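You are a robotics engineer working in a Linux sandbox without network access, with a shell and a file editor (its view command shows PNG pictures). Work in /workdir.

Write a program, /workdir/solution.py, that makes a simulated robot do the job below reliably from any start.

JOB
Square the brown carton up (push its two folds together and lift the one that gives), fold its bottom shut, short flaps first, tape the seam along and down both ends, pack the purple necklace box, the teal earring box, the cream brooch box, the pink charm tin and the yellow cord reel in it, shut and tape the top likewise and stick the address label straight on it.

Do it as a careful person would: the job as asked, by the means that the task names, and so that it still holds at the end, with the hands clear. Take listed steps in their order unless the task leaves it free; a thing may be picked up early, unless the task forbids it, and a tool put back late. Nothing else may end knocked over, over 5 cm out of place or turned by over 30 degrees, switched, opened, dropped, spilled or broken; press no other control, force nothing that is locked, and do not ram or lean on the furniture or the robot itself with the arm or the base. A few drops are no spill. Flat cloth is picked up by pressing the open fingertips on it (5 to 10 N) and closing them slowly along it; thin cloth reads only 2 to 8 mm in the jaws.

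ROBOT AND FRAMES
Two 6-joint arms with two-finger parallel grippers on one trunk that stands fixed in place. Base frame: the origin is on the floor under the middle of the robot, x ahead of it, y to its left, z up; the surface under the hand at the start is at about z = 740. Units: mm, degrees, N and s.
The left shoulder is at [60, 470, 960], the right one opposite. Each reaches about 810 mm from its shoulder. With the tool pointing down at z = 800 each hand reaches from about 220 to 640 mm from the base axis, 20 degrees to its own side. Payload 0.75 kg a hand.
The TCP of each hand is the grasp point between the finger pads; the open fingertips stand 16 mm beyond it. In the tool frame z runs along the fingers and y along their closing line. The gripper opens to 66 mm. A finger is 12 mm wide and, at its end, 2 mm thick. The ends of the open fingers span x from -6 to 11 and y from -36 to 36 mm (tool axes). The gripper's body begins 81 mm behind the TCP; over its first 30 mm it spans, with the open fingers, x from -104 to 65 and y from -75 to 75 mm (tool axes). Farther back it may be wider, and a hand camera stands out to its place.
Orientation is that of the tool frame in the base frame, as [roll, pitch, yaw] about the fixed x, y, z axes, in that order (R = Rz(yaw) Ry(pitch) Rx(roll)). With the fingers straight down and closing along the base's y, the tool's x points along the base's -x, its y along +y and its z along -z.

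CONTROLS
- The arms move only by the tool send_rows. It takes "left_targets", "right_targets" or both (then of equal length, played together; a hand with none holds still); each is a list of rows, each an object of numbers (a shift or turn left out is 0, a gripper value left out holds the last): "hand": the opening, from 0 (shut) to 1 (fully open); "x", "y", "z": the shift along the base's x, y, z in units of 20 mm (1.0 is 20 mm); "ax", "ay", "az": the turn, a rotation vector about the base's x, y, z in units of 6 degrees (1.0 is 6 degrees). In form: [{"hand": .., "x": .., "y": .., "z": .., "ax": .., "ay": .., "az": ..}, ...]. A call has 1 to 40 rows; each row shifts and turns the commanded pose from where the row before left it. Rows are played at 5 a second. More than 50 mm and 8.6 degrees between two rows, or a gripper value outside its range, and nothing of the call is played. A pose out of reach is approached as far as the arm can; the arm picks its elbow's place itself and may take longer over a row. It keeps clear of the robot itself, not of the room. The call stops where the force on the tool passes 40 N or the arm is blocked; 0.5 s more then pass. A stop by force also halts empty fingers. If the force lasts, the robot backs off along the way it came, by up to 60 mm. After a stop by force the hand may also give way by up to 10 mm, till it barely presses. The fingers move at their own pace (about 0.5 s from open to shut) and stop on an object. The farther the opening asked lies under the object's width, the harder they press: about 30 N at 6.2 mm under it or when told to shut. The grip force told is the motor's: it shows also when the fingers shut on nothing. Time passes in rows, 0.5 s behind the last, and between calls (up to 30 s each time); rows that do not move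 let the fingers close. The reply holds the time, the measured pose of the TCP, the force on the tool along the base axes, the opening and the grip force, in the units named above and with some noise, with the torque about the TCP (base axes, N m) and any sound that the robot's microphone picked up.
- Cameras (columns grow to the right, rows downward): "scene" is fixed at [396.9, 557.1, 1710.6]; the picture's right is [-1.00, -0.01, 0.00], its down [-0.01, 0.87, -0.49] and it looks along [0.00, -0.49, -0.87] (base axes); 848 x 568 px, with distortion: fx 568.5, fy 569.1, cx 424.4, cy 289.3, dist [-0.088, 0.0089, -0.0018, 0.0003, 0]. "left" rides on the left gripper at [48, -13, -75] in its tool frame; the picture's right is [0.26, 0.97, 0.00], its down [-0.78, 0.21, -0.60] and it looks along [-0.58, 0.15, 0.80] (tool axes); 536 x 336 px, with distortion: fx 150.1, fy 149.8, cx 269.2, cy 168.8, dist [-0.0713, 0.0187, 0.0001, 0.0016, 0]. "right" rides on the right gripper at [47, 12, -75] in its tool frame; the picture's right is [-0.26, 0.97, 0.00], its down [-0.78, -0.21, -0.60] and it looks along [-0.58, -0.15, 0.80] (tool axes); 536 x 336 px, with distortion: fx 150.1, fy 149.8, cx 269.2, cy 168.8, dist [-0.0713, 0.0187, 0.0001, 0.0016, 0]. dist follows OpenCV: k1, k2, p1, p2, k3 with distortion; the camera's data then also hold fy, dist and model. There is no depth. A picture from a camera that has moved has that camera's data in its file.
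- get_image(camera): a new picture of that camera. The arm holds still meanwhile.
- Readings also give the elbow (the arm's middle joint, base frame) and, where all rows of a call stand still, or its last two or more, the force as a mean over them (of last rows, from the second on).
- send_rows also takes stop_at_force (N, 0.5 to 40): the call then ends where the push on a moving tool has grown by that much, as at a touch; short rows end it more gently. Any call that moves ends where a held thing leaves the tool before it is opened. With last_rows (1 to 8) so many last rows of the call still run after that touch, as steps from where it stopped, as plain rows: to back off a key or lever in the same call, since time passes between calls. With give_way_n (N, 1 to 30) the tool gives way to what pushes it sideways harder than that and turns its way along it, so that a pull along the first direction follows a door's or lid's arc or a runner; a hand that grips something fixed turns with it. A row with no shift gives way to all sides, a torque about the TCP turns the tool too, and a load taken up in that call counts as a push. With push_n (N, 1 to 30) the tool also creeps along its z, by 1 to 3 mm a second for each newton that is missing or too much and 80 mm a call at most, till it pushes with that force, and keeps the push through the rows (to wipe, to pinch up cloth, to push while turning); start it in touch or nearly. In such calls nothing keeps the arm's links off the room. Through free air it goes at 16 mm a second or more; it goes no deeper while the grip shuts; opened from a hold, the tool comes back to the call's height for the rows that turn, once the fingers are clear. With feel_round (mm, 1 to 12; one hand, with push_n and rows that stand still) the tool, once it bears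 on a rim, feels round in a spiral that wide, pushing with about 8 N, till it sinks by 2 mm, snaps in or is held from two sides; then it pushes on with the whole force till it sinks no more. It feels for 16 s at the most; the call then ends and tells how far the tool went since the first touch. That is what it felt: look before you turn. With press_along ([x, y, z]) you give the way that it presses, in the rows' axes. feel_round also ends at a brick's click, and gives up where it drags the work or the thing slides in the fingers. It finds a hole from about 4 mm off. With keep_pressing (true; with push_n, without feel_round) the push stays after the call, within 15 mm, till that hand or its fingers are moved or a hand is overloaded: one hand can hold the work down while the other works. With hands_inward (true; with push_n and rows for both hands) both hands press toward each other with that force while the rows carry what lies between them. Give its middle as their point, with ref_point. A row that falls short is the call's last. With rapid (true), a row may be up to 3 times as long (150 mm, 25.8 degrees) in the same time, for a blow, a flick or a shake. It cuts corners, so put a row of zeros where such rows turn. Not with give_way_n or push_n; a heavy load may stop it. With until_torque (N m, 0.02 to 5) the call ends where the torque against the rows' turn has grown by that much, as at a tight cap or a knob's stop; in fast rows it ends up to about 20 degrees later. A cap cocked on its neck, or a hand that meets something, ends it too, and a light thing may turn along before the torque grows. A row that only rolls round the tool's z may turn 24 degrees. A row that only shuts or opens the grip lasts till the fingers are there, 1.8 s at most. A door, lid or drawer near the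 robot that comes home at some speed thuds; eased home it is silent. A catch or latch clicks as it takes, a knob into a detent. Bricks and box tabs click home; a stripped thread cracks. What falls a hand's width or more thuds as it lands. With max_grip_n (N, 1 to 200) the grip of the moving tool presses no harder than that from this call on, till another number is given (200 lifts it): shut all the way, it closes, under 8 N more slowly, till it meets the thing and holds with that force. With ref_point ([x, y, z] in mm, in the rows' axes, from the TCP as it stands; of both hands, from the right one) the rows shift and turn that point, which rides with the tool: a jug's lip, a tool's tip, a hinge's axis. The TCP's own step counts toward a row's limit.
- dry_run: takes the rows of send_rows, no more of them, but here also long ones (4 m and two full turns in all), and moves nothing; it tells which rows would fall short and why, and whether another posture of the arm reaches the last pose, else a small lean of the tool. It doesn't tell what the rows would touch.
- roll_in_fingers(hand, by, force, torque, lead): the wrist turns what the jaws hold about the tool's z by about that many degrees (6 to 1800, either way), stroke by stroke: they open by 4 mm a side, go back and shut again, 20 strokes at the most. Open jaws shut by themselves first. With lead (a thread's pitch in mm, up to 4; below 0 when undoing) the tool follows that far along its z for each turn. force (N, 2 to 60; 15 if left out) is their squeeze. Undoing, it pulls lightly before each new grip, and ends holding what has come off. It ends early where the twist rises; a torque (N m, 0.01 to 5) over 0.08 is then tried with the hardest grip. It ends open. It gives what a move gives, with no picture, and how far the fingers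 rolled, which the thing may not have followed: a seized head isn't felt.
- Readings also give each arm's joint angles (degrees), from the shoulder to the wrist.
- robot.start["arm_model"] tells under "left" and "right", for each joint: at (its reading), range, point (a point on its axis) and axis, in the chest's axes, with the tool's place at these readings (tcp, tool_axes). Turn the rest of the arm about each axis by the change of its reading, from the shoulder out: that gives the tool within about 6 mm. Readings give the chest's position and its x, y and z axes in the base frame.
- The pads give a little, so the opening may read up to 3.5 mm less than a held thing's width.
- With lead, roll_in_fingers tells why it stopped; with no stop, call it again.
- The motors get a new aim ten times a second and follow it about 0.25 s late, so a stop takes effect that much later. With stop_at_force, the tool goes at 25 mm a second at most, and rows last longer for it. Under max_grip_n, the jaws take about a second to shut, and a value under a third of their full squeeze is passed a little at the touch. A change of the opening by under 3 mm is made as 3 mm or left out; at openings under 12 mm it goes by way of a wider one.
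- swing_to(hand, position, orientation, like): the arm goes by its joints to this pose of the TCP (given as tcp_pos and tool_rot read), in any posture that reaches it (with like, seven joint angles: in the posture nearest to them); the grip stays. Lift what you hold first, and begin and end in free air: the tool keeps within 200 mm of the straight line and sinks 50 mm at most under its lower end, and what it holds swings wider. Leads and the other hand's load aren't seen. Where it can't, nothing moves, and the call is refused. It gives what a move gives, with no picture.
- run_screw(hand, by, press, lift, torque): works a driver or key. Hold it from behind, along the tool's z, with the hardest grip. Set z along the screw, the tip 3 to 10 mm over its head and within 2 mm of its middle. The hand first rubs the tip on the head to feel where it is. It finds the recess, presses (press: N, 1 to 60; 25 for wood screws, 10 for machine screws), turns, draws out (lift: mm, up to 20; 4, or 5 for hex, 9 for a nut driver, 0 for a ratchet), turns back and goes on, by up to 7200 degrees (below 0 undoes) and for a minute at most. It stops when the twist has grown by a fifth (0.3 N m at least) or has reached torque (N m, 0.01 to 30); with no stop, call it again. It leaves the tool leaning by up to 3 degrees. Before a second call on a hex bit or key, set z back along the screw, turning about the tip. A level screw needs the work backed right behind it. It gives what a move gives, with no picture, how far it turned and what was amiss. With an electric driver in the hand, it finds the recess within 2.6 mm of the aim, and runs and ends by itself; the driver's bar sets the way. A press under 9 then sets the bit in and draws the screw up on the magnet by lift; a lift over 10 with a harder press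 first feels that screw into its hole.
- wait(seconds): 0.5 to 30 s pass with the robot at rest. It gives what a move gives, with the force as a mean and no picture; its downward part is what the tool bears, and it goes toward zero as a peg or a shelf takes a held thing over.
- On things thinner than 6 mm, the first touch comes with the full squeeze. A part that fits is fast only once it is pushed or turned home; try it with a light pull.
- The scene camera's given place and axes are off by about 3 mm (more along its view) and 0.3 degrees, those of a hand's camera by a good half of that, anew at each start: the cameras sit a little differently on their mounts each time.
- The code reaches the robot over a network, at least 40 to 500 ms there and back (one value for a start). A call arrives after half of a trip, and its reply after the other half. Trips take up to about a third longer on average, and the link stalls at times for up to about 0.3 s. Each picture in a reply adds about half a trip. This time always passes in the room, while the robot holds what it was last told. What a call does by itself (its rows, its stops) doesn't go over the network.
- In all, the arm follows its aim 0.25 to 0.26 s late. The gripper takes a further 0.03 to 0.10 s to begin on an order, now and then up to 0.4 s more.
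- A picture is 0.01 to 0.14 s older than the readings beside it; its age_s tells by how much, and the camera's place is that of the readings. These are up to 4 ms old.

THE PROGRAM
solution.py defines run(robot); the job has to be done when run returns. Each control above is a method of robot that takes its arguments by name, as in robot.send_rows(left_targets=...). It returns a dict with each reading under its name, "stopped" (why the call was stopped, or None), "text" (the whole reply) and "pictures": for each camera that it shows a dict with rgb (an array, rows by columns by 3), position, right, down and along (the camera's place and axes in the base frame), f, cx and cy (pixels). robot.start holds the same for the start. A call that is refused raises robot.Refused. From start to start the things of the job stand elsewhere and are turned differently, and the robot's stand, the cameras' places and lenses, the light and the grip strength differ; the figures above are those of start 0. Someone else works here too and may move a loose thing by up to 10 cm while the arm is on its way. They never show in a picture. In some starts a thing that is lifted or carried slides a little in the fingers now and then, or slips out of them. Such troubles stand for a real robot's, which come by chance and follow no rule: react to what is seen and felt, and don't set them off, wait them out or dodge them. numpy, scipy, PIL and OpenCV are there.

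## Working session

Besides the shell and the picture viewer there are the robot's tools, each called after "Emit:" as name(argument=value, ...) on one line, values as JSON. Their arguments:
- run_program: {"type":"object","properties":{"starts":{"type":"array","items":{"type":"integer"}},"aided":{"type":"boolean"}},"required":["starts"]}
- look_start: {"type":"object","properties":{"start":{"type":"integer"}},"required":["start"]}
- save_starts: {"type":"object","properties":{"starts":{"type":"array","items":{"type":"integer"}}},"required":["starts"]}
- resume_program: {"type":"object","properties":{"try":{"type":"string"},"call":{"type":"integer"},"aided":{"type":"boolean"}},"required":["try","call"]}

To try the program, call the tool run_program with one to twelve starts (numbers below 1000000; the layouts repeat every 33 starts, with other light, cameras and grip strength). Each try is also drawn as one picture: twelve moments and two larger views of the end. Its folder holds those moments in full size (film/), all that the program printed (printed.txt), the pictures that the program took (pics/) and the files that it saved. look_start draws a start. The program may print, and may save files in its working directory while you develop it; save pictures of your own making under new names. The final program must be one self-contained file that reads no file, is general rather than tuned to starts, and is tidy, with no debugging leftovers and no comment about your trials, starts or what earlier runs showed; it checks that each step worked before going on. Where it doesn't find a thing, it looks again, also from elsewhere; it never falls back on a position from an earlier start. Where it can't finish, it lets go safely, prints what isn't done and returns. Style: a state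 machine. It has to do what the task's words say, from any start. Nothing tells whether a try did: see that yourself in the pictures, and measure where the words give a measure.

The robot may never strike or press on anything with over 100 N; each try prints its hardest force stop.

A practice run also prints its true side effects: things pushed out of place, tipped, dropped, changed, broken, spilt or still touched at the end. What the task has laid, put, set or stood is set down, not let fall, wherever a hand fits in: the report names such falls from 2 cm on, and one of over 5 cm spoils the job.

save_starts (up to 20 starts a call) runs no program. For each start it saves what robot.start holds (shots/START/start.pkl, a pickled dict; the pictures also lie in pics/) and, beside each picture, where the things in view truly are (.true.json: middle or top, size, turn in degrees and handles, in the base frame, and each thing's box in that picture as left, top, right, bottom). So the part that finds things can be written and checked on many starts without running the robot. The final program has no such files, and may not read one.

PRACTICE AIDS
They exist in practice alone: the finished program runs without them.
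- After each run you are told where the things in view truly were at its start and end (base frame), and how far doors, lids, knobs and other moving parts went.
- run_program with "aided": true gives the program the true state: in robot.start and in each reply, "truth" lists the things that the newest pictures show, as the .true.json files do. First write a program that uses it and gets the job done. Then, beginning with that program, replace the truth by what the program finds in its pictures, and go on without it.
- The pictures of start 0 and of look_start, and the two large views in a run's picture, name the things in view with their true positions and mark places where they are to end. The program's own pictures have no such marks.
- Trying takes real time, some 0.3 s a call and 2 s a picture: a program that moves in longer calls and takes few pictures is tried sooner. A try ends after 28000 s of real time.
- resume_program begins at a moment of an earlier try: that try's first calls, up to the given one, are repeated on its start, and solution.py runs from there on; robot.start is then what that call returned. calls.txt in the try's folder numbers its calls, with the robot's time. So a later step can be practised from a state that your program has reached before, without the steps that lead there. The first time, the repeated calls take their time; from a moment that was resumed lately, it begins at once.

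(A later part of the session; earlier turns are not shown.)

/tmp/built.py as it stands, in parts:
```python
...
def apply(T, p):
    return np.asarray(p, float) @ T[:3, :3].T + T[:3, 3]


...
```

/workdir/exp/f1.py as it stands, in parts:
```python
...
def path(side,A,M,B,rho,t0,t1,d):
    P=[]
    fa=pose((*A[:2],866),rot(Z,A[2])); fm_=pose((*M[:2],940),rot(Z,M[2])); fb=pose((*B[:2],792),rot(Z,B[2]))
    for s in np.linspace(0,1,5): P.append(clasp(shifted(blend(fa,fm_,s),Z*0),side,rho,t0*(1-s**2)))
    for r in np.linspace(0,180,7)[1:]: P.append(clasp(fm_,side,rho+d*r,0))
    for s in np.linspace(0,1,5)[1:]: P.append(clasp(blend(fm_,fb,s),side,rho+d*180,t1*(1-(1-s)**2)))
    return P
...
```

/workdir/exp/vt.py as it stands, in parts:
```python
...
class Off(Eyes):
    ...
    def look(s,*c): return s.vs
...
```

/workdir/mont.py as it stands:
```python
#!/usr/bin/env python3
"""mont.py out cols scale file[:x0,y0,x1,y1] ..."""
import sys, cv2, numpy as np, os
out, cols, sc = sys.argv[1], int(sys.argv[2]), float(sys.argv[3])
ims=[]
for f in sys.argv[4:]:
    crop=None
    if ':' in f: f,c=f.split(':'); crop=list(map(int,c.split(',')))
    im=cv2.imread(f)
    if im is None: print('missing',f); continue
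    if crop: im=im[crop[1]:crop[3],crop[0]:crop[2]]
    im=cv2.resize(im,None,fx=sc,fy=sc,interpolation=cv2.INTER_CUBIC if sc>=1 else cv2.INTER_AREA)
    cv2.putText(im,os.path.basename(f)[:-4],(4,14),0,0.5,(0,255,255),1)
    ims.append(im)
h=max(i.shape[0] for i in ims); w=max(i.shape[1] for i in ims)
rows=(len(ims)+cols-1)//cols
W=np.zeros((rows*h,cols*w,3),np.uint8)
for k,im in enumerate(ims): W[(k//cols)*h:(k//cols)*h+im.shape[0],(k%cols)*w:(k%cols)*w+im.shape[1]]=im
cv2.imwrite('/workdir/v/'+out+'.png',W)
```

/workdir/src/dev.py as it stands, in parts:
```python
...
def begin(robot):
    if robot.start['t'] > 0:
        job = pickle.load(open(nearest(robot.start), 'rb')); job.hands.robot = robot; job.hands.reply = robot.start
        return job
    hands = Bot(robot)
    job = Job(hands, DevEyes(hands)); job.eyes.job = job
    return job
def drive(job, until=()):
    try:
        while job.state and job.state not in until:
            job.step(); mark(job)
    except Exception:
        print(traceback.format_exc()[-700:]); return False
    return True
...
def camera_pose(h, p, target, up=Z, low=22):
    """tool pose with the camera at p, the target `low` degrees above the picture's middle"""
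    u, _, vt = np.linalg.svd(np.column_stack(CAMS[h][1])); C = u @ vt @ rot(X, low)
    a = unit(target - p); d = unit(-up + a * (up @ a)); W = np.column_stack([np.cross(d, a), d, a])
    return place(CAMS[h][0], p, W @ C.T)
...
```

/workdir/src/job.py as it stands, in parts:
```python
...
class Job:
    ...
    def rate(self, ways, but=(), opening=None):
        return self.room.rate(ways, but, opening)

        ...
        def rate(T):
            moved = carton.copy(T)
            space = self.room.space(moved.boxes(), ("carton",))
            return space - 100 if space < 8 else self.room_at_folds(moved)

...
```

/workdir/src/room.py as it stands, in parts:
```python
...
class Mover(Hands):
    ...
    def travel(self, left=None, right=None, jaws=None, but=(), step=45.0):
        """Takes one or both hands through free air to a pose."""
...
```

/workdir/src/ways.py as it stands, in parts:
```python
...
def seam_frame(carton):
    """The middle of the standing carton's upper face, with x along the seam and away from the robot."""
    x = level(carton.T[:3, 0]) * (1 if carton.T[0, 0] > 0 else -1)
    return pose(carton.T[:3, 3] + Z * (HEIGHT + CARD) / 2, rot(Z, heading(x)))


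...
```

```bash
cd /workdir; cat src/ways.py; ls runs/133_start104 runs/133_start104/film | head -60
```

```text
from room import *

# ---------------------------------------------------------------- ways of the hands

EDGE = vec(9, 0, 16)            # the edge of the fingertips that hooks under a fold
PINCH = vec(-34, 0, 0)          # where the label is held
SCOOP = 50.0                    # how far open the jaws come at the label
UPSIDE_DOWN, UPRIGHT = TABLE + HEIGHT / 2 + FLAP - 1, TABLE + HEIGHT / 2 + CARD / 2


def level(v):
    return unit(np.asarray(v) * [1, 1, 0])


def fingertips(p, R):
    return place(TIP, p, R)


def backed(T, by):
    return T @ pose(-Z * by)


def lying(crease, along, corner, roll):
    """The open tube on the crease between its front and right walls, with the front wall raised by roll."""
    x = along * cosd(roll) + Z * sind(roll)
    R = np.column_stack([x, np.cross(np.cross(along, Z), x), np.cross(along, Z)])
    return Carton(pose(crease + R @ (vec(LENGTH - WIDTH * cosd(corner), WIDTH * sind(corner), 0) / 2), R), corner)


def even_roll(corner):
    """The roll at which both folds of a lying tube are level."""
    return math.degrees(math.atan2(WIDTH * sind(corner), LENGTH + WIDTH * cosd(corner)))


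def folds(carton):
    half = vec(LENGTH + WIDTH * cosd(carton.corner), -WIDTH * sind(carton.corner), 0) / 2
    return {side: apply(carton.T, half * SIDE[side]) for side in SIDE}


def hooks(carton, leans, slack, heights=None):
    """Both hands with their fingertips under the folds of a lying tube."""
    along = np.cross(Z, level(carton.T[:3, 2]))
    out = {}
    for (side, p), lean in zip(folds(carton).items(), leans):
        way = along * SIDE[side]
        p = p + way * slack / 2
        p[2] = p[2] if heights is None else heights[side]
        out[side] = place(EDGE, p, aim(leaning(way, lean), x=-way))
    return out


def standing(place, seam, up):
    """The pose of the carton that stands on the table with one end up and its seam at this heading."""
    return pose((*place[:2], UPRIGHT if up == TOP else UPSIDE_DOWN), rot(Z, seam) @ np.diag([1, up, up]))


def seam_frame(carton):
    """The middle of the standing carton's upper face, with x along the seam and away from the robot."""
    x = level(carton.T[:3, 0]) * (1 if carton.T[0, 0] > 0 else -1)
    return pose(carton.T[:3, 3] + Z * (HEIGHT + CARD) / 2, rot(Z, heading(x)))


def upper(carton):
    return TOP if carton.T[2, 2] > 0 else BOTTOM


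def on_flap(carton, wall, angle, radius, R, out=3.0, aside=0.0):
    """Fingertips on the outer face of an upper flap that stands at this angle."""
    return fingertips(apply(carton.flap(upper(carton), wall, angle), (aside, out, radius)), R)


def tumble(carton, goal):
    """The carton on its way to a goal, a little above the table, and at last set down."""
    path = [carton.copy(blend(carton.T, goal, s)) for s in [*np.linspace(0, 1, 7), 1]]
    lows = [min(box.frame(300)[:, 2].min() for box in step.boxes()) for step in path]
    return [step.copy(shifted(step.T, Z * (TABLE + clear - low))) for step, low, clear in zip(path, lows, [12] * 7 + [-2])]


def clasp(carton, tilt, along):
    """Both hands with the ends of their fingers on the long walls. These hold only if they stand nearly square on them."""
    out = {}
    for side, roll, lean in (("left", 0, 4), ("right", 10, tilt)):
        wall = carton.wall(carton.facing(Y * SIDE[side], LONG))
        R = aim(-level(wall[:3, 1]), x=-Z) @ rot(Z, roll) @ rot(Y, lean)
        out[side] = place((-4, 0, 16), apply(wall, Y * CARD / 2) + seam_frame(carton)[:3, :3] @ (along, 0, 15), R)
    return out


def withdrawn(poses, by):
    return {side: backed(T, by) for side, T in poses.items()}


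def squeezing(poses, force):
    """Pushes of both hands toward each other."""
    way = unit(poses["right"][:3, 3] - poses["left"][:3, 3])
    return {side: way * SIDE[side] * force for side in SIDE}


def carried(poses, carton, path):
    """The poses of hands that hold the carton on its way."""
    return [{side: step.T @ inv(carton.T) @ T for side, T in poses.items()} for step in path]


def by_handle(along, lean, turn=0.0, aside=0.0):
    """The hand round the handle of the lying gun, in its frame."""
    return place((-4, 0, 16), (along, aside - 17, -26), rot(Z, turn) @ aim(leaning(-X, lean), x=X))


def gun_pose(seam, along, height, slant):
    """The tape gun with its roller over the seam; at a slant of 180 it hangs straight down."""
    x = Z * cosd(slant) + X * sind(slant)
    return seam @ place(ROLLER, (along, 0, height), np.column_stack([x, np.cross(-Y, x), -Y]))


def together(poses):
    """Turns a list of poses for both hands into a list for each hand."""
    return {side: [both[side] for both in poses] for side in poses[0]}


def ends(ways, index):
    return {side: way[index] for side, way in ways.items()}


def lifted(poses, by):
    return {side: shifted(T, Z * by) for side, T in poses.items()}


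def best(choices, rate, enough=15.0):
    """The first choice that leaves enough room, or else the one that leaves most."""
    top, winner = -1e9, None
    for choice in choices:
        room = rate(choice)
        if room > top:
            top, winner = room, choice
        if room >= enough:
            break
    return winner, top


def pinch(slant, sign):
    """The fingertips on the free end of the flat label, in its frame; they come at it aslant."""
    return fingertips(PINCH - Y * 0.4 * slant, rot(Z, slant) @ aim(X, x=Y * sign))


def scooping(pitch, slant, sign, bend, out=0.0):
    """The open hand with its lower finger under the label's free end, which it has bent up so far."""
    end = vec(-19, 0, 0) - rot(Y, bend) @ X * 38
    return pose(end, rot(Y, pitch)) @ shifted(pinch(slant, sign), (51 + 6 * bend / pitch, 0, SCOOP / 2 - out))


def laying(angle):
    """The label's pinched end, seen at this angle from where its other end is to lie."""
    return place(PINCH, vec(57, 0, 3) + rot(Y, angle) @ (PINCH - X * 57), rot(Y, 40))


def dab(along, up, toward, lean, sign):
    """The open fingertips over the label's middle line, in its frame."""
    way = rot(Z, toward) @ X
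    return fingertips((along, 0, up), aim(leaning(way, lean), x=way * sign))


def gaze(side, p, lean, toward, roll):
    """A pose to look from, given for the left hand and mirrored for the right."""
    way = rot(Z, toward * SIDE[side]) @ X
    return pose(np.multiply(p, [1, SIDE[side], 1]), rot(np.cross(way, Z), lean) @ rot(Z, roll * SIDE[side]) @ aim(-Z, x=X))


def watching(side, target, distance=350.0):
    """A hand that looks down at a point from its own side."""
    return place(Z * distance, target, aim(vec(0.2, -0.87 * SIDE[side], -1), x=Z))
runs/133_start104:
0258s_tape_far_end.pkl
0258s_tape_far_end.png
0259r_tape_far_end.pkl
0259r_tape_far_end.png
0262s_tape_far_end.pkl
0262s_tape_far_end.png
0264s_tape_far_end.pkl
0264s_tape_far_end.png
0267s_tape_far_end.pkl
0267s_tape_far_end.png
0268r_tape_far_end.pkl
0268r_tape_far_end.png
0273s_tape_seam.pkl
0273s_tape_seam.png
0275s_tape_seam.pkl
0275s_tape_seam.png
0276r_tape_seam.pkl
0276r_tape_seam.png
0278s_tape_seam.pkl
0278s_tape_seam.png
0286s_tape_seam.pkl
0286s_tape_seam.png
0288s_tape_seam.pkl
0288s_tape_seam.png
0289r_tape_seam.pkl
0289r_tape_seam.png
0292s_tape_seam.pkl
0292s_tape_seam.png
0296s_tape_near_end.pkl
0296s_tape_near_end.png
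0297r_tape_near_end.pkl
0297r_tape_near_end.png
0301s_tape_near_end.pkl
0301s_tape_near_end.png
0305s_tape_near_end.pkl
0305s_tape_near_end.png
0307s_tape_near_end.pkl
0307s_tape_near_end.png
0308r_tape_near_end.pkl
0308r_tape_near_end.png
0310s_tape_near_end.pkl
0310s_tape_near_end.png
calls.txt
film
film.png
pics
printed.txt
solution.py

runs/133_start104/film:
00_0s.png
01_42s.png
02_77s.png
03_141s.png
04_244s.png
05_302s.png
06_428s.png
07_529s.png
08_593s.png
```

```bash
cd /workdir; cat exp/tails.py; cat exp/ends.py; cat src/dev.py; tail -20 runs/133_start104/printed.txt; tail -3 runs/133_start104/calls.txt
```

```text
from vt import *
ims=[]
for run in sys.argv[1:]:
    fs=sorted(glob.glob(f'/workdir/runs/{run}/0*.pkl')); st=[os.path.basename(f)[6:-4] for f in fs]
    k1=st.index('flip')-3; k2=st.index('stand_upright'); k3=st.index('fetch_label')-3
    for lo,hi in ((k1,k2+6),(k3,len(fs))):
      V=[load(f,False) for f in fs[lo:hi]]
      for wall in SHORT:
        c=[]
        for v in V:
            if not any(k.startswith('brown') for k in v.truth): continue
            t=carton_true(v.truth,v.d['things']['carton']); W=v.d['G']@t.wall(wall); e=v.T[:3,3]-W[:3,3]; 
            P=apply(W,np.dstack([*np.meshgrid(np.arange(-80,80,1.),np.arange(60,-60,-1.)),np.full((120,160),2.)])[...,[0,2,1]]); uv=v.project(P)
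            c.append((v.sees(uv).mean()**3*(unit(e)@W[:3,1])*v.f[0]/np.linalg.norm(e),v.name,v.sample(v.rgb,uv)))
        for q,n,im in sorted(c,key=lambda a:-a[0])[:2]:
            im=np.ascontiguousarray(im*120/im.mean()); cv2.putText(im,f'{run[-2:]} {wall[0]} {n[:5]} {q:.2f}',(2,10),0,0.35,(255,255,255)); ims.append(im)
sheet(ims,8,1.2)
"""tops and end walls from the pictures of built-file runs: ends.py RUN"""
from vt import *
class V(View):
    def __init__(s,f):
        p=json.load(open(f[:-4]+'.json')); s.rgb=cv2.imread(f)[...,::-1].astype(np.float32)
        s.f,s.c,s.dist=vec(p['f'],p['fy']),vec(p['cx'],p['cy'])-0.5,np.array(p['dist'],float)
        u,_,vt=np.linalg.svd(np.column_stack([p['right'],p['down'],p['along']])); s.T=pose(p['position'],u@vt); s.free=np.ones(s.rgb.shape[:2],np.uint8); s.name=os.path.basename(f)[:5]
ims=[]
for d in sorted(sum((glob.glob(f'/workdir/runs/{r}*') for r in sys.argv[1:]),[])):
    if 'Not done' in open(d+'/printed.txt').read(): continue
    fs=sorted(glob.glob(d+'/pics/*.png'),key=lambda f:int(os.path.basename(f).split('_')[0])); vs=[V(f) for f in fs[-31:]]
    c=Carton(standing(WORK+(3,9),SEAM-2,TOP),90); S=seam_frame(c)
    def cut(v,W,P,axis):
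        uv=v.project(P); e=v.T[:3,3]-W[:3,3]; im=v.sample(v.rgb,uv); brown=((im[...,0]>1.25*im[...,2])|(im.min(-1)>150))&v.sees(uv)
        return brown.mean()**3*(unit(e)@W[:3,axis])*v.f[0]/np.linalg.norm(e),v.name,im
    P=apply(S,np.dstack([*np.meshgrid(np.arange(-140,140,1.25),np.arange(100,-100,-1.25)),np.zeros((160,224))]))
    out=[max((cut(v,S,P,2) for v in vs[-3:]),key=lambda a:a[0])]
    for wall in SHORT:
        W=c.wall(wall); P=apply(W,np.dstack([*np.meshgrid(np.arange(-112,112,1.),np.arange(80,-80,-1.)),np.full((160,224),2.)])[...,[0,2,1]])
        out.append(max((cut(v,W,P,1) for v in vs),key=lambda a:a[0]))
    for q,n,im in out:
        im=np.ascontiguousarray(im*120/im.mean()); cv2.putText(im,f'{d.split("start")[1]} {n}',(2,10),0,0.35,(255,255,255)); ims.append(im)
sheet(ims,6,1.1)
"""Development helpers: resumable state, truth, printing."""
import pickle, os, time, json, sys, traceback
from job import *
from scipy.optimize import least_squares
np.set_printoptions(precision=1, suppress=True, linewidth=200, legacy='1.25')
NAMES = {'purple necklace box':'necklace box','teal earring box':'earring box','cream brooch box':'brooch box','pink charm tin':'charm tin','yellow cord reel':'cord reel','grey project board':'board','red tape gun':'gun','address label':'label'}
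fm = lambda v, m='%.0f': ','.join(m % x for x in np.ravel(v))
def key(r):
    return '/workdir/states/%s_%s_%s.pkl' % (r['t'], '_'.join(map(str, r['left_tcp_pos'])), '_'.join(map(str, r['right_tcp_pos'])))
def nearest(r):
    want = np.array([r['t'], *r['left_tcp_pos'], *r['right_tcp_pos']]); c = []
    for f in os.listdir('/workdir/states'):
        d = np.abs(np.array(f[:-4].split('_'), float) - want)
        if d[0] < 0.35 and d[1:].max() < 1.2: c.append((round(d[0], 1) + (d[1:].max() > 0.55), -os.path.getmtime('/workdir/states/' + f), f))
    return '/workdir/states/' + min(c)[2]
def txt(a):
    if isinstance(a, dict): return '{' + ' '.join(f'{str(k)[:1]}:{txt(v)}' for k, v in a.items()) + '}'
    if isinstance(a, np.ndarray): return fm(a, '%.1f')
    if isinstance(a, float): return '%.1f' % a
    return str(a)
class Bot(Mover):
    n = 0
    def __getstate__(s): return {k: v for k, v in s.__dict__.items() if k not in ('robot', 'reply')}
    def call(s, name, **kw):
        s.n += 1
        if not hasattr(s, 'heard'): s.heard = collections.Counter()
        r = super().call(name, **kw)
        for l in r['text'].split('\n'):
            if 'heard' in l and 'rip' not in l: print(f'    [{s.n}]', l)
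        return r
    def play(s, *a, **kw):
        r = super().play(*a, **kw)
        if r: print(f'    [{s.n}] STOP', r[:400 if 'FULL' in os.environ else 90])
        return r
    def free(s, left=None, right=None, **kw):
        try: super().free(left, right, **kw)
        finally:
            for h, w in (('left', left), ('right', right)):
                if w is not None and gap(s.arm[h].at, w[-1] if isinstance(w, list) else w)[0] > 5: s.show('SHORT', h[0])
    def show(s, tag='', hands='lr'):
        out = f'  [{s.n}] {tag}'
        for h in SIDE:
            if h[0] not in hands: continue
            a = s.arm[h]; T = a.at; G = a.goal
            out += f' | {h[0].upper()} p={fm(T[:3,3])} e={fm(T[:3,3]-G[:3,3])} r={fm(to_rotvec(T[:3,:3]@G[:3,:3].T))} F={fm(a.force)} j={a.jaws:.0f}'
        print(out)
def gun_true(t, prior):
    c = np.array(t['centre']); h = np.array(t['handles'][0]) - c
    def res(v):
        R = from_rotvec(v) @ prior[:3, :3]
        return np.r_[R @ vec(-93.2, -17, 0) - h, np.degrees(np.arccos(np.clip(R[2, 2], -1, 1))) - t['tilt'], wrap(heading(R[:, 0]) - t['yaw']) * np.hypot(*R[:2, 0]), v * 0.05]
    return pose(c, from_rotvec(least_squares(res, vec(.1, .1, .1)).x) @ prior[:3, :3])
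def carton_true(truth, guess=None):
    if guess is None:
        t = truth['brown carton']; A = rot(Z, t['yaw'] + 180) @ X; guess = Carton(pose(t['centre'], np.column_stack([A, Z, np.cross(A, Z)])))
    c = guess.copy(); T0 = c.T; obs = []
    for k, t in truth.items():
        if not k.startswith('brown carton') or 'inside' in k: continue
        w = k.split()[2:]
        if not w: obs.append(('wall', 'front', t))
        elif w[1] == 'wall':
            obs.append(('wall', w[0], t)); c.corner = t['now'] if w[0] != 'back' else 180 - t['now']
        else:
            e = TOP if w[1] == 'top' else BOTTOM; c.flaps[e, w[0]] = t['now']; obs.append((e, w[0], t))
    if not obs: return c
    def res(v):
        c.T = pose(T0[:3, 3] + v[:3], from_rotvec(v[3:]) @ T0[:3, :3]); r = [v * 0.003]
        for e, w, t in obs:
            if e == 'wall': r.append(c.wall(w)[:3, 3] - t['centre'])
            else:
                F = c.flap(e, w); r += [F[:3, 3] - t['pivot'], apply(F, Z * FLAP / 2) - t['centre'], 60 * np.cross(F[:3, 0], t['axis'])]
        return np.concatenate(r)
    s = least_squares(res, np.ones(6) * 0.01); r = res(s.x); c.err = np.abs(r[6:]).max()
    return c
def ctxt(c): return f'c={fm(c.T[:3,3])} x={fm(c.T[:3,0],"%.2f")} z={fm(c.T[:3,2],"%.2f")} th={c.corner:.1f} B={fm([c.flaps[BOTTOM,w] for w in WALLS])} T={fm([c.flaps[TOP,w] for w in WALLS])}'
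def true_things(truth):
    out = {}
    for k, t in truth.items():
        if k not in NAMES: continue
        n = NAMES[k]; out[n] = Thing(n, pose(t['centre'], rot(Z, t['yaw'] + 90 * (n == 'label'))), SHAPES[n]); out[n].tilt = t.get('tilt', 0)
        if n == 'label': out['feeder'] = Thing('feeder', out[n].T, SHAPES['feeder'])
    return out
class DevEyes(Eyes):
    truth = {}; all = None; G = np.eye(4)
    def look(s, *cams):
        s.truth = {}; return super().look(*cams)
    def take(s, cam):
        r = s.hands.call('get_image', camera=cam); p = r['pictures'][cam]
        s.truth.update({t['name']: t for t in r.get('truth', [])}); s.all = dict(s.all or {}, **s.truth)
        nm = f'{s.hands.n:04d}{cam[0]}_{s.job.state}'
        cv2.imwrite(nm + '.png', p['rgb'][..., ::-1])
        pickle.dump(dict(pic={k: v for k, v in p.items() if k != 'rgb'}, truth=r.get('truth'), arm=s.hands.arm, things=s.things, error=s.seats[cam], G=s.G, guesses=s.job.guesses), open(nm + '.pkl', 'wb'))
        return View(cam, p, s.arm, s.seats[cam])
    def survey(s, views):
        s.quiet = True; m = super().survey(views); s.quiet = False
        json.dump(s.all, open('layout.json', 'w')); pickle.dump(s.things, open('things.pkl', 'wb'))
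        print('grip', [s.arm[h].squeeze for h in SIDE])
        if s.all and not m:
            th = true_things(s.all); th['carton'] = carton_true(s.all); N = [n for n in th if n not in ('feeder', 'board')]
            A = np.array([th[n].T[:3, 3] for n in N]); B = np.array([s.things[n].T[:3, 3] for n in N])
            x = least_squares(lambda x: (apply(pose((x[0], x[1], 0), rot(Z, x[2])), A) - B)[:, :2].ravel(), [0, 0, 0.1], loss='cauchy').x
            s.G = pose((x[0], x[1], 0), rot(Z, x[2])); print('G', fm(x, '%.1f'), 'errors', ' '.join(fm(d) for d in (B - apply(s.G, A))[:, :2]))
        return m
    quiet = False
    def note(s, kind, *a):
        n = f'    [{s.hands.n}]'
        if kind == 'carton':
            c, share, reach = a
            if c is None: print(n, 'CARTON NOT SEEN'); return
            out = ''
            if 'brown carton' in s.truth or any(k.startswith('brown carton') for k in s.truth):
                t = carton_true(s.truth, c.copy(inv(s.G) @ c.T)); t.T = s.G @ t.T; d = gap(t.T, c.T); e = upper(t); f = [c.flaps[e, w] - t.flaps[e, w] for w in WALLS]
                if d[0] > 4 or d[1] > 2 or abs(t.corner - c.corner) > 3 or (s.job.state == 'check' and c.stands() and e not in s.job.taped and np.abs(f).max() > 6): out = f'ERR {fm(c.T[:3,3]-t.T[:3,3])} {d[1]:.0f} th {c.corner-t.corner:.0f} fl {fm(f)}'
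            if out or s.job.state in ('check', 'recover') or gap(c.T, s.things['carton'].T)[0] > 6:
                print(n, f'c={fm(c.T[:3,3])} yaw={heading(c.T[:3,0] if abs(c.T[2,0])<0.7 else c.T[:3,2]):.0f} th={c.corner:.0f} fl={fm([c.flaps[upper(c),w] for w in WALLS])} off=%.0f/%.0f' % gap(c.T, s.things['carton'].T), f'{share:.2f}' + '+' * (reach > 0), out)
        elif kind == 'find':
            name, T, top = a; t = true_things(s.truth).get(name)
            if s.quiet:
                if top < 0.07: print(n, 'weak', name, '%.3f' % top)
            elif T is None: print(n, 'no', name)
            else:
                d = T[:3, 3] - apply(s.G, t.T[:3, 3]) if t else 0 * Z; m = np.linalg.norm(T[:3, 3] - s.things[name].T[:3, 3])
                if np.linalg.norm(d) > 4 or m > 5 or top < 0.06: print(n, name, 'ERR', fm(d), 'moved %.0f' % m, '%.3f' % top)
        elif kind == 'held':
            name, T, share = a; out = ''; arm = s.arm['right' if name == 'gun' else 'left']
            if T is None: print(n, 'HELD NOT SEEN'); return
            if name == 'gun' and 'red tape gun' in s.truth: e = apply(T, ROLLER) - apply(s.G @ gun_true(s.truth['red tape gun'], T), ROLLER)
            elif name in true_things(s.truth): e = T[:3, 3] - apply(s.G, true_things(s.truth)[name].T[:3, 3])
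            else: e = 0 * Z
            d = gap(T, arm.at @ arm.hold)
            if np.abs(e).max() > 5 or d[0] > 9 + 8 * (name == 'gun') or share < 0.22: print(n, 'held', name, 'moved %.0f/%.0f' % d, '%.2f' % share, 'ERR', fm(e))
        elif kind == 'label':
            S = inv(seam_frame(s.things['carton'])); L = S @ a[0]; t = s.truth.get('address label'); out = ''
            if t: out = f"true {fm(apply(S @ s.G, t['centre']))} yaw {wrap(t['yaw'] + heading((S @ s.G)[:3, 0]), 90):.0f} z {fm(t['foot_top_z'])}"
            print(n, 'label', fm(L[:2, 3]), 'yaw %.1f' % wrap(heading(L[:3, 0]), 180), '%.2f' % a[1], out)
        else: print(n, kind, *(('%.2f' % x if isinstance(x, float) else txt(x)) for x in a))
def note(s, *a): print(f'    [{s.hands.n}]', *map(txt, a))
Job.note = note
Job.astray = np.eye(4)
def mark(job):
    """makes a moment that can be resumed"""
    if job.state in ('check', None): return
    job.hands.play({'left': [(job.arm['left'].aimed, job.arm['left'].push)]}, {}); job.eyes.truth = {}
    pickle.dump(job, open(key(job.hands.reply), 'wb'))
    print(f'[{job.hands.n}] t={job.hands.reply["t"]:.0f} {job.state}')
def begin(robot):
    if robot.start['t'] > 0:
        job = pickle.load(open(nearest(robot.start), 'rb')); job.hands.robot = robot; job.hands.reply = robot.start
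        return job
    hands = Bot(robot)
    job = Job(hands, DevEyes(hands)); job.eyes.job = job
    return job
def drive(job, until=()):
    try:
        while job.state and job.state not in until:
            job.step(); mark(job)
    except Exception:
        print(traceback.format_exc()[-700:]); return False
    return True
CAMS = dict(left=([48, -13, -75], [[0.26, 0.97, 0], [-0.78, 0.21, -0.6], [-0.58, 0.15, 0.8]]), right=([47, 12, -75], [[-0.26, 0.97, 0], [-0.78, -0.21, -0.6], [-0.58, -0.15, 0.8]]))
def camera_pose(h, p, target, up=Z, low=22):
    """tool pose with the camera at p, the target `low` degrees above the picture's middle"""
    u, _, vt = np.linalg.svd(np.column_stack(CAMS[h][1])); C = u @ vt @ rot(X, low)
    a = unit(target - p); d = unit(-up + a * (up @ a)); W = np.column_stack([np.cross(d, a), d, a])
    return place(CAMS[h][0], p, W @ C.T)
def trace(job, cams=('scene',), what='carton'):
    """prints the truth after every move"""
    hands = job.hands; play = Bot.play
    def traced(s, *a, **k):
        r = play(s, *a, **k); e = job.eyes; e.truth = {}
        for cam in cams: e.take(cam)
        if what == 'carton' and any(k.startswith('brown') for k in e.truth):
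            trace.c = carton_true(e.truth, getattr(trace, 'c', job.carton)); c = trace.c.copy(e.G @ trace.c.T)
            print('   ', s.n, f'c={fm(c.T[:3,3])} roll={np.degrees(np.arcsin(c.T[2,0])):.0f} tip={np.degrees(np.arcsin(c.T[2,2])):.0f} th={c.corner:.0f} low={min(b.frame(300)[:,2].min() for b in c.boxes()):.0f}', 'tips', *(fm(apply(inv(c.T), apply(s.arm[h].at, EDGE + Y * y)) - apply(inv(c.T), folds(c)[h])) for h in SIDE for y in (33, -33)), 'F', *(fm(s.arm[h].force[1:]) for h in SIDE))
        elif what in e.truth: t = e.truth[what]; print('   ', s.n, t['centre'], t.get('yaw'), t.get('tilt'), t.get('foot_top_z')); s.show()
        return r
    Bot.play = traced
def roller(j, tag=''):
    e = j.eyes; a = j.arm['right']; e.truth = {}; e.take('scene')
    if 'red tape gun' not in e.truth: e.take('right')
    c = carton_true(e.truth, j.carton.copy(inv(e.G) @ j.carton.T)); S = seam_frame(c); T = gun_true(e.truth['red tape gun'], a.at @ a.hold); M = inv(seam_frame(j.carton))
    print(tag, 'goal', fm(apply(M @ a.goal @ a.hold, ROLLER)), 'at', fm(apply(M @ a.at @ a.hold, ROLLER)), 'true', fm(apply(inv(S) @ T, ROLLER)), 'play', fm(to_rotvec((inv(a.at @ a.hold) @ e.G @ T)[:3, :3])), 'carton', fm((M @ e.G @ S)[:2, 3]), 'F', fm(M[:3, :3] @ a.force), 'rips', j.hands.heard['rip'])
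125,-38,205 +1 at 113,1,-43 true 128,4,-52 sl 198 yaw 2.7 tilt -0.1 j 23.4 rips 1
125,2,205 +1 at 111,2,2 true 128,2,-8 sl 197 yaw 4.8 tilt -0.2 j 23.4 rips 2
[270] t=591 tape_seam
104,12,172 +1 at 103,-0,12 true 92,2,11 sl 175 yaw -1.9 tilt -0.0 j 21.8 rips 3
22,12,163 +4 at 21,-5,10 true 16,-2,12 sl 165 yaw -1.0 tilt 0.1 j 21.8 rips 7
22,12,163 +1 at 19,-3,10 true 14,1,12 sl 165 yaw -1.0 tilt 0.0 j 21.8 rips 8
-100,12,150 +7 at -96,-2,10 true -96,3,12 sl 149 yaw -0.3 tilt 0.1 j 21.8 rips 15
[293] t=638 tape_near_end
    [297] held gun moved 1/1 0.37 ERR -1,-6,-1
-125,-8,124 +0 at -116,-1,-13 true -126,5,-19 sl 129 yaw -2.7 tilt -2.0 j 22.4 rips 15
-125,-20,124 +0 at -113,-0,-26 true -125,4,-34 sl 130 yaw -2.4 tilt -1.0 j 22.7 rips 15
-125,-56,126 +1 at -120,1,-60 true -126,7,-62 sl 130 yaw -2.7 tilt -3.0 j 23.4 rips 16
    [312] heard: snap
[314] t=669 return_gun
312 666.6 s send_rows
313 668.0 s send_rows
314 668.9 s send_rows
```

```bash
cd /workdir; cat exp/vt.py; cat build.py; cat src/stub.txt; nproc; free -g; df -h . | tail -1
```

```text
import sys,glob; sys.path[:0]=['/workdir/src','/workdir/exp']
from dev import *
from sight import *
from edges import *
import __main__
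def load(f,cal=True):
    d=pickle.load(open(f,'rb')); cam={'s':'scene','l':'left','r':'right'}[os.path.basename(f)[4]]
    if 'rgb' not in d['pic']: d['pic']['rgb']=cv2.imread(f[:-4]+'.png')[...,::-1]
    e=d.get('error',np.zeros(6)); c=os.path.dirname(f)+'/cal.pkl'
    for h in SIDE: d['arm'][h].stand=getattr(d['arm'][h],'stand',np.eye(4))
    if cal and os.path.exists(c):
        r=os.path.dirname(f)+'/ref.pkl'
        o,E,*G=pickle.load(open(r if os.path.exists(r) else c,'rb')); e=E[cam]
        for h in SIDE: d['arm'][h].offsets=o[h]; d['arm'][h].stand=inv(G[0]) if G else np.eye(4)
    v=View(cam,d['pic'],d['arm'],e); v.name=os.path.basename(f)[:-4]; v.d=d; v.truth={t['name']:t for t in d['truth'] or []}
    return v
def views(run,pat='0*',cal=True): return [load(f,cal) for f in sorted(glob.glob(f'/workdir/runs/{run}/{pat}.pkl'))]
def sheet(ims,cols=4,scale=1,name='m'):
    ims=[cv2.resize(np.clip(i,0,255).astype(np.uint8),None,fx=scale,fy=scale,interpolation=cv2.INTER_CUBIC if scale>=1 else cv2.INTER_AREA) for i in ims]
    h=max(i.shape[0] for i in ims); w=max(i.shape[1] for i in ims); W=np.zeros((-(-len(ims)//cols)*h,cols*w,3),np.uint8)
    for k,i in enumerate(ims): W[k//cols*h:k//cols*h+i.shape[0],k%cols*w:k%cols*w+i.shape[1]]=i if i.ndim==3 else i[...,None]
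    cv2.imwrite(f'/workdir/v/{name}.png',W[...,::-1])
def masked(v):
    im=v.rgb.copy(); im[v.free==0]=im[v.free==0]*0.8+[0,50,0]; return im
def overlay(v,boxes,others=(),scale=3,step=4,crop=True,color=(0,255,0),im=None,pad=15):
    im=cv2.resize(v.rgb,None,fx=scale,fy=scale,interpolation=cv2.INTER_CUBIC) if im is None else im
    P=np.vstack([apply(b.T,unit_edges(tuple(np.round(2*b.half/step).astype(int)),b.drum)[:8*int(np.round(2*b.half/step).sum()) if not b.drum else 6*int(np.round(2*b.half[0]/step)),0]*b.half) for b in boxes]); hid=np.any([b.hides(v.T[:3,3],P) for b in list(boxes)+list(others)],0)
    uv=v.project(P[~hid]) if (~hid).any() else np.zeros((0,2))
    uv=uv[v.sees(uv[None])[0]] if len(uv) else uv
    for p in (uv+0.5)*scale-0.5: cv2.circle(im,(int(round(p[0])),int(round(p[1]))),0 if scale<3 else 1,color,-1)
    if crop and len(uv):
        a=np.maximum((uv.min(0)-pad)*scale,0).astype(int); b=((uv.max(0)+pad)*scale).astype(int); im=im[a[1]:b[1],a[0]:b[0]]
    return im
def fitto(im,w,h):
    s=min(w/im.shape[1],h/im.shape[0]); return cv2.resize(im,None,fx=s,fy=s,interpolation=cv2.INTER_AREA)
def state(run,call):
    t=float([l.split()[1] for l in open(f'/workdir/runs/{run}/calls.txt') if l.split()[0]==str(call)][0])
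    lo=os.path.getmtime(f'/workdir/runs/{run}/solution.py')-6000
    fs=[f for f in glob.glob('/workdir/states/*.pkl') if abs(float(os.path.basename(f).split('_')[0])-t)<0.5]
    js=[j for j in (pickle.load(open(f,'rb')) for f in sorted(fs,key=os.path.getmtime)) if j.hands.n==call]
    return js[-1]
def why(room,ways,but=(),opening=None):
    out={}
    runs={s:[room.arm[s].solve(T) for T in w] for s,w in ways.items()}
    for s,run in runs.items():
        if any(q is None for q in run): out['reach '+s]=[i for i,q in enumerate(run) if q is None]; continue
        Q=np.array(run); e=[room.ease(s,q) for q in Q]; out['ease '+s[0]]=(round(min(e)),int(np.argmin(e)))
        base=room.clearance(s,Q,[],opening); out['self '+s[0]]=(round(base.min()),int(base.argmin()))
        for b in room.boxes(but):
            c=room.clearance(s,Q,[b],opening); c[c>=base]=99; k=b.name+' '+s[0]
            if c.min()<out.get(k,(20,))[0]: out[k]=(round(c.min()),int(c.argmin()))
    if len(runs)==2 and not any(k.startswith('reach') for k in out):
        c=[room.clearance('left',a,body(room.arm['right'],b),opening)[0]/2 for a,b in zip(runs['left'],runs['right'])]; out['arms']=(round(min(c)),int(np.argmin(c)))
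    return {k:v for k,v in out.items() if k.startswith('reach') or v[0]<16}
class Off(Eyes):
    """Eyes on saved pictures"""
    def __init__(s,vs):
        import types
        d=vs[-1].d; s.arm=d['arm']; s.room=Room(s.arm); s.things=s.room.things=d['things']; s.tables={}; s.vs=vs; s.notes=[]; s.G=d.get('G',np.eye(4))
        s.truth={}; [s.truth.update(v.truth) for v in vs]
        for v in vs: s.toned(v)
    def look(s,*c): return s.vs
    def note(s,*a): s.notes.append(a)
def groups(run,pat):
    fs=sorted(glob.glob(f'/workdir/runs/{run}/{pat}.pkl')); out=[]
    for f in fs:
        n=int(os.path.basename(f)[:4])
        if out and n==out[-1][-1][0]+1: out[-1].append((n,f))
        else: out.append([(n,f)])
    return [[f for _,f in g] for g in out]
def graft(robot,run,call):
    """the job of a dev run, put on the robot as it stands in another try of that start"""
    j=state(run,call); j.hands.robot=robot; j.hands.reply=robot.start
    for h,a in j.arm.items():
        a.read(robot.start); a.command=forward(h,a.q-SAG*gravity(h,a.q))[0]; a.aimed=a.q.copy(); a.drift=np.zeros(6); a.push=np.zeros(3)
        a.command=a.plan([(a.aimed,a.push)])[0][0]
    e=j.eyes; e.truth={}; [e.take(c) for c in ('scene','left','right')]
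    c=carton_true(e.truth,j.carton.copy(inv(e.G)@j.carton.T)); j.things['carton']=j.carton.copy(e.G@c.T,c.corner)
    return j
def normal(j):
    """the wall's push on the roller, from the torque on the waist"""
    a=j.arm['right']; r=j.hands.reply; s=shoulder('right'); M=np.cross(a.raw[:3,3]-s,r['right_force'])[2]+1000*r['right_torque'][2]
    return M/np.cross(apply(a.at@a.hold,ROLLER)-s,-seam_frame(j.carton)[:3,0])[2]
def brief(j,tag=''):
    e=j.eyes; a=j.arm['right']; e.truth={}; e.take('scene')
    if 'red tape gun' not in e.truth: e.take('right')
    c=carton_true(e.truth,j.carton.copy(inv(e.G)@j.carton.T)); L=inv(seam_frame(c))@gun_true(e.truth['red tape gun'],a.at@a.hold); M=inv(seam_frame(j.carton))
    print(tag,'at',fm(apply(M@a.at@a.hold,ROLLER)),'true',fm(apply(L,ROLLER)),'sl %.0f yaw %.1f tilt %.1f'%(np.degrees(np.arctan2(L[0,0],L[2,0]))%360,np.degrees(L[0,2]),np.degrees(L[2,2])),'j',a.jaws,'rips',j.hands.heard['rip'])
"""Joins src/*.py into one file without the development notes."""
import re, sys, ast
out = ['''"""Squares a carton up, folds and tapes its bottom, packs five things in it, shuts and tapes its top and labels it.

Lengths are in mm, angles in degrees and forces in N; a pose is a 4 x 4 matrix in the base frame.
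"""
''']
for name in 'geom bodies arms room ways sight edges eyes job'.split():
    text = open(f'/workdir/src/{name}.py').read()
    lines = [l for l in text.split('\n') if not re.match(r'from \w+ import \*', l) and 'self.note(' not in l]
    out.append('\n'.join(lines).strip('\n') + '\n\n\n')
code = ''.join(out).rstrip('\n') + '\n'
tree = ast.parse(code)
names = [n.id for n in ast.walk(tree) if isinstance(n, ast.Name) and isinstance(n.ctx, ast.Load)]
names += [n.attr for n in ast.walk(tree) if isinstance(n, ast.Attribute) and isinstance(n.ctx, ast.Load)] + [n.value for n in ast.walk(tree) if isinstance(n, ast.Constant) and isinstance(n.value, str)]
for n in ast.walk(tree):
    if isinstance(n, (ast.FunctionDef, ast.ClassDef)) and n.name not in names and n.name not in ('run', '__init__'): print('unused', n.name)
    if isinstance(n, ast.Attribute) and isinstance(n.ctx, ast.Store) and n.attr not in names: print('unused attr', n.attr)
    if isinstance(n, ast.FunctionDef):
        used = {m.id for m in ast.walk(n) if isinstance(m, ast.Name) and isinstance(m.ctx, ast.Load)}
        made = {m.id for m in ast.walk(n) if isinstance(m, ast.Name) and isinstance(m.ctx, ast.Store)} | {a.arg for a in n.args.args}
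        if made - used - {'_', 'self'}: print('unused in', n.name, made - used - {'_', 'self'})
tops = [m.id for n in tree.body if isinstance(n, ast.Assign) for t in n.targets for m in ast.walk(t) if isinstance(m, ast.Name) and isinstance(m.ctx, ast.Store)] + [n.name for n in tree.body if hasattr(n, 'name')]
print('unused', [t for t in tops if t not in names], 'twice', {t for t in tops if tops.count(t) > 1}, len(code.split('\n')), 'lines, longest', max(map(len, code.split('\n'))))
open(sys.argv[1] if len(sys.argv) > 1 else '/workdir/solution.py', 'w').write(code)
import sys; sys.path[:0]=['/workdir/src','/workdir/exp']
from dev import *
def run(robot):
    out=sys.stdout; sys.stdout=open('log.txt','w',buffering=1)
    j=begin(robot); drive(j)
    sys.stdout=out; print(j.state, j.taped, len(j.packed), j.labelled)
2
               total        used        free      shared  buff/cache   available
Mem:               3           0           3           0           0           3
Swap:              0           0           0
/dev/vda        252G   17G   65G  20% /
```

```bash
cd /workdir; cat exp/trace_tape.txt; cat > solution.py <<'EOF'
import sys; sys.path[:0]=['/workdir/src','/workdir/exp']
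from vt import *
def run(robot):
    j=begin(robot); Job.note=lambda *a:None
    drive(j,('check','recover'))
    S=seam_frame(j.carton)
    for p in ((-260,120,80),(-240,160,120),(-200,200,140)):
        T=camera_pose('left',apply(S,p),apply(S,(-110,0,-40)))
        if j.rate({'left':[T]})>0:
            j.hands.travel(left=T,jaws={'left':0}); j.eyes.look('left','scene'); print(p); break
EOF
```

```text
import sys; sys.path[:0]=['/workdir/src','/workdir/exp']
from vt import *
def run(robot):
    j=begin(robot); roll=Job.roll
    def R(s,*a,**k):
        r=roll(s,*a,**k)
        if k.get('along') or k.get('down'): brief(j,f'{fm(a[-1])} +{r}')
        return r
    Job.roll=R; Job.note=lambda *a:None
    drive(j,('return_gun','recover'))
```

Emit:
resume_program(try="133_start104", call=314, aided=true)

```text
start 104: the program ran to its end; ended at 701 s after 20 calls; force stops 0; side effects: none; picture: runs/134_start104/film.png
truly, at the start (base frame, mm): brown carton middle [493.0, 101.0, 742.0], turned -93.0 degrees; purple necklace box middle [685.0, 334.0, 765.0], turned -109.0 degrees; brown carton inside top [448.0, 103.0, 818.0], turned -93.0 degrees; teal earring box middle [602.0, 408.0, 767.0], turned -110.0 degrees; cream brooch box middle [576.0, 318.0, 766.0], turned -109.0 degrees; pink charm tin middle [507.0, 437.0, 768.0], turned -107.0 degrees; yellow cord reel middle [480.0, 347.0, 769.0], turned -107.0 degrees; address label middle [342.0, -513.0, 815.0], turned -65.0 degrees; brown carton back bottom flap middle [396.0, -44.0, 751.0], turned to 0.0 degrees (shut 90.0, open 0.0); grey project board middle [584.0, 364.0, 745.0], turned -107.0 degrees; brown carton left bottom flap middle [410.0, 140.0, 748.0], turned to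 0.0 degrees (shut 90.0, open 0.0); brown carton front bottom flap middle [404.0, 105.0, 742.0], turned to 0.0 degrees (shut 90.0, open 0.0); brown carton back wall middle [485.0, -49.0, 751.0], turned to 178.0 degrees (shut 90.0, open 0.0); brown carton left wall middle [495.0, 136.0, 748.0], turned to 2.0 degrees (shut 90.0, open 0.0); brown carton left top flap middle [579.0, 131.0, 748.0], turned to 0.0 degrees (shut 90.0, open 0.0); brown carton back top flap middle [574.0, -54.0, 751.0], turned to 0.0 degrees (shut 90.0, open 0.0)
truly, at the end (base frame, mm): brown carton middle [317.0, -129.0, 866.0], turned -34.0 degrees; purple necklace box middle [685.0, 334.0, 765.0], turned -109.0 degrees; brown carton inside top [360.0, -65.0, 911.0], turned -34.0 degrees; teal earring box middle [602.0, 408.0, 767.0], turned -110.0 degrees; cream brooch box middle [576.0, 318.0, 766.0], turned -109.0 degrees; pink charm tin middle [507.0, 437.0, 768.0], turned -107.0 degrees; yellow cord reel middle [480.0, 347.0, 769.0], turned -107.0 degrees; address label middle [342.0, -513.0, 815.0], turned -65.0 degrees; red tape gun middle [472.0, -292.0, 769.0], turned 11.0 degrees; brown carton left wall middle [270.0, -4.0, 866.0], turned to 87.4 degrees (shut 90.0, open 0.0); brown carton left bottom flap middle [300.0, -27.0, 909.0], turned to 95.9 degrees (shut 90.0, open 0.0); brown carton right wall middle [456.0, -129.0, 866.0], turned to 87.4 degrees (shut 90.0, open 0.0); brown carton left top flap middle [270.0, -4.0, 782.0], turned to 0.0 degrees (shut 90.0, open 0.0); brown carton right bottom flap middle [425.0, -107.0, 909.0], turned to 95.8 degrees (shut 90.0, open 0.0); brown carton right top flap middle [455.0, -129.0, 782.0], turned to 1.3 degrees (shut 90.0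, open 0.0); brown carton back bottom flap middle [387.0, -36.0, 917.0], turned to 90.4 degrees (shut 90.0, open 0.0)
truly, parts that move: brown carton back bottom flap turns from 90 (shut) to 0 (open) degrees: 0 at the start, 0 to 90.5 on the way, 90.4 at the end; brown carton left bottom flap turns from 90 (shut) to 0 (open) degrees: 0 at the start, 0 to 96 on the way, 95.9 at the end; brown carton front bottom flap turns from 90 (shut) to 0 (open) degrees: 0 at the start, 0 to 90.5 on the way, 90.3 at the end; brown carton back wall turns from 90 (shut) to 0 (open) degrees: 178 at the start, 92.6 to 178 on the way, 92.6 at the end; brown carton left wall turns from 90 (shut) to 0 (open) degrees: 2 at the start, 2 to 87.4 on the way, 87.4 at the end; brown carton left top flap turns from 90 (shut) to 0 (open) degrees: 0 at the start, 0 to 0 on the way, 0 at the end; brown carton back top flap turns from 90 (shut) to 0 (open) degrees: 0 at the start, 0 to 1.5 on the way, 0.8 at the end; brown carton right bottom flap turns from 90 (shut) to 0 (open) degrees: 95.8 at the start, 95.8 to 95.8 on the way, 95.8 at the end
    [330] gun ERR -0,-2,0 moved 12 0.213
(-260, 120, 80)
```

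```bash
cd /workdir; ls runs/134_start104/*.png; python3 mont.py m 1 2 $(ls runs/134_start104/0*l_*.png | tail -1)
```

```text
runs/134_start104/0318s_return_gun.png
runs/134_start104/0319r_return_gun.png
runs/134_start104/0329s_return_gun.png
runs/134_start104/0330r_return_gun.png
runs/134_start104/0333l_check.png
runs/134_start104/0334s_check.png
runs/134_start104/film.png
```

View /workdir/v/m.png

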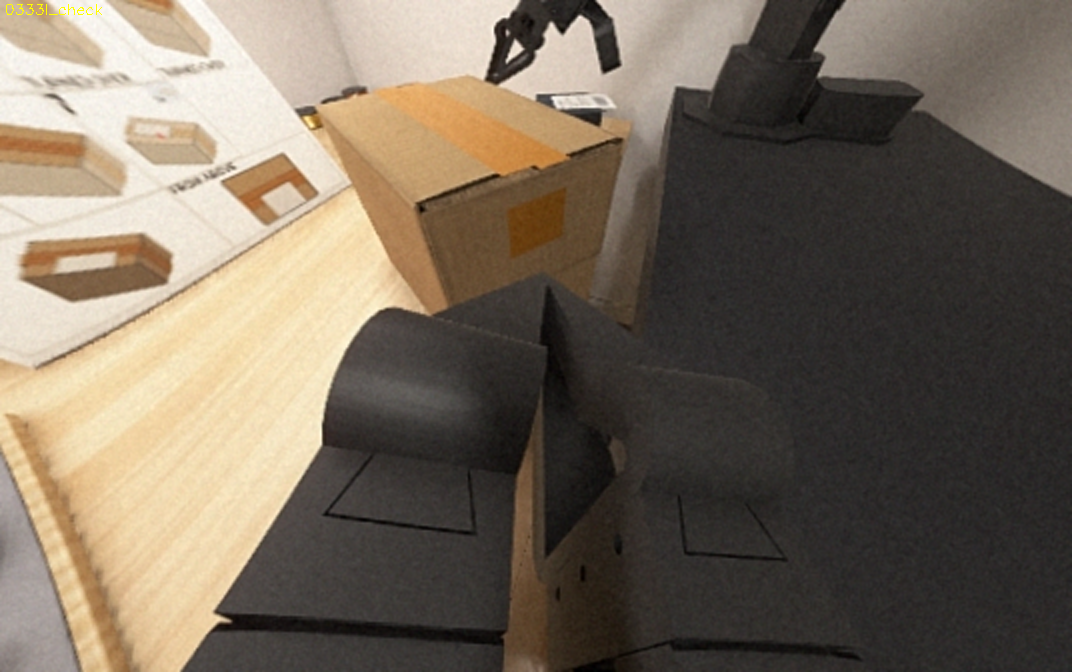

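```bash
cd /workdir; cd exp; python3 ends.py 120_
```

```text
(no output)
```

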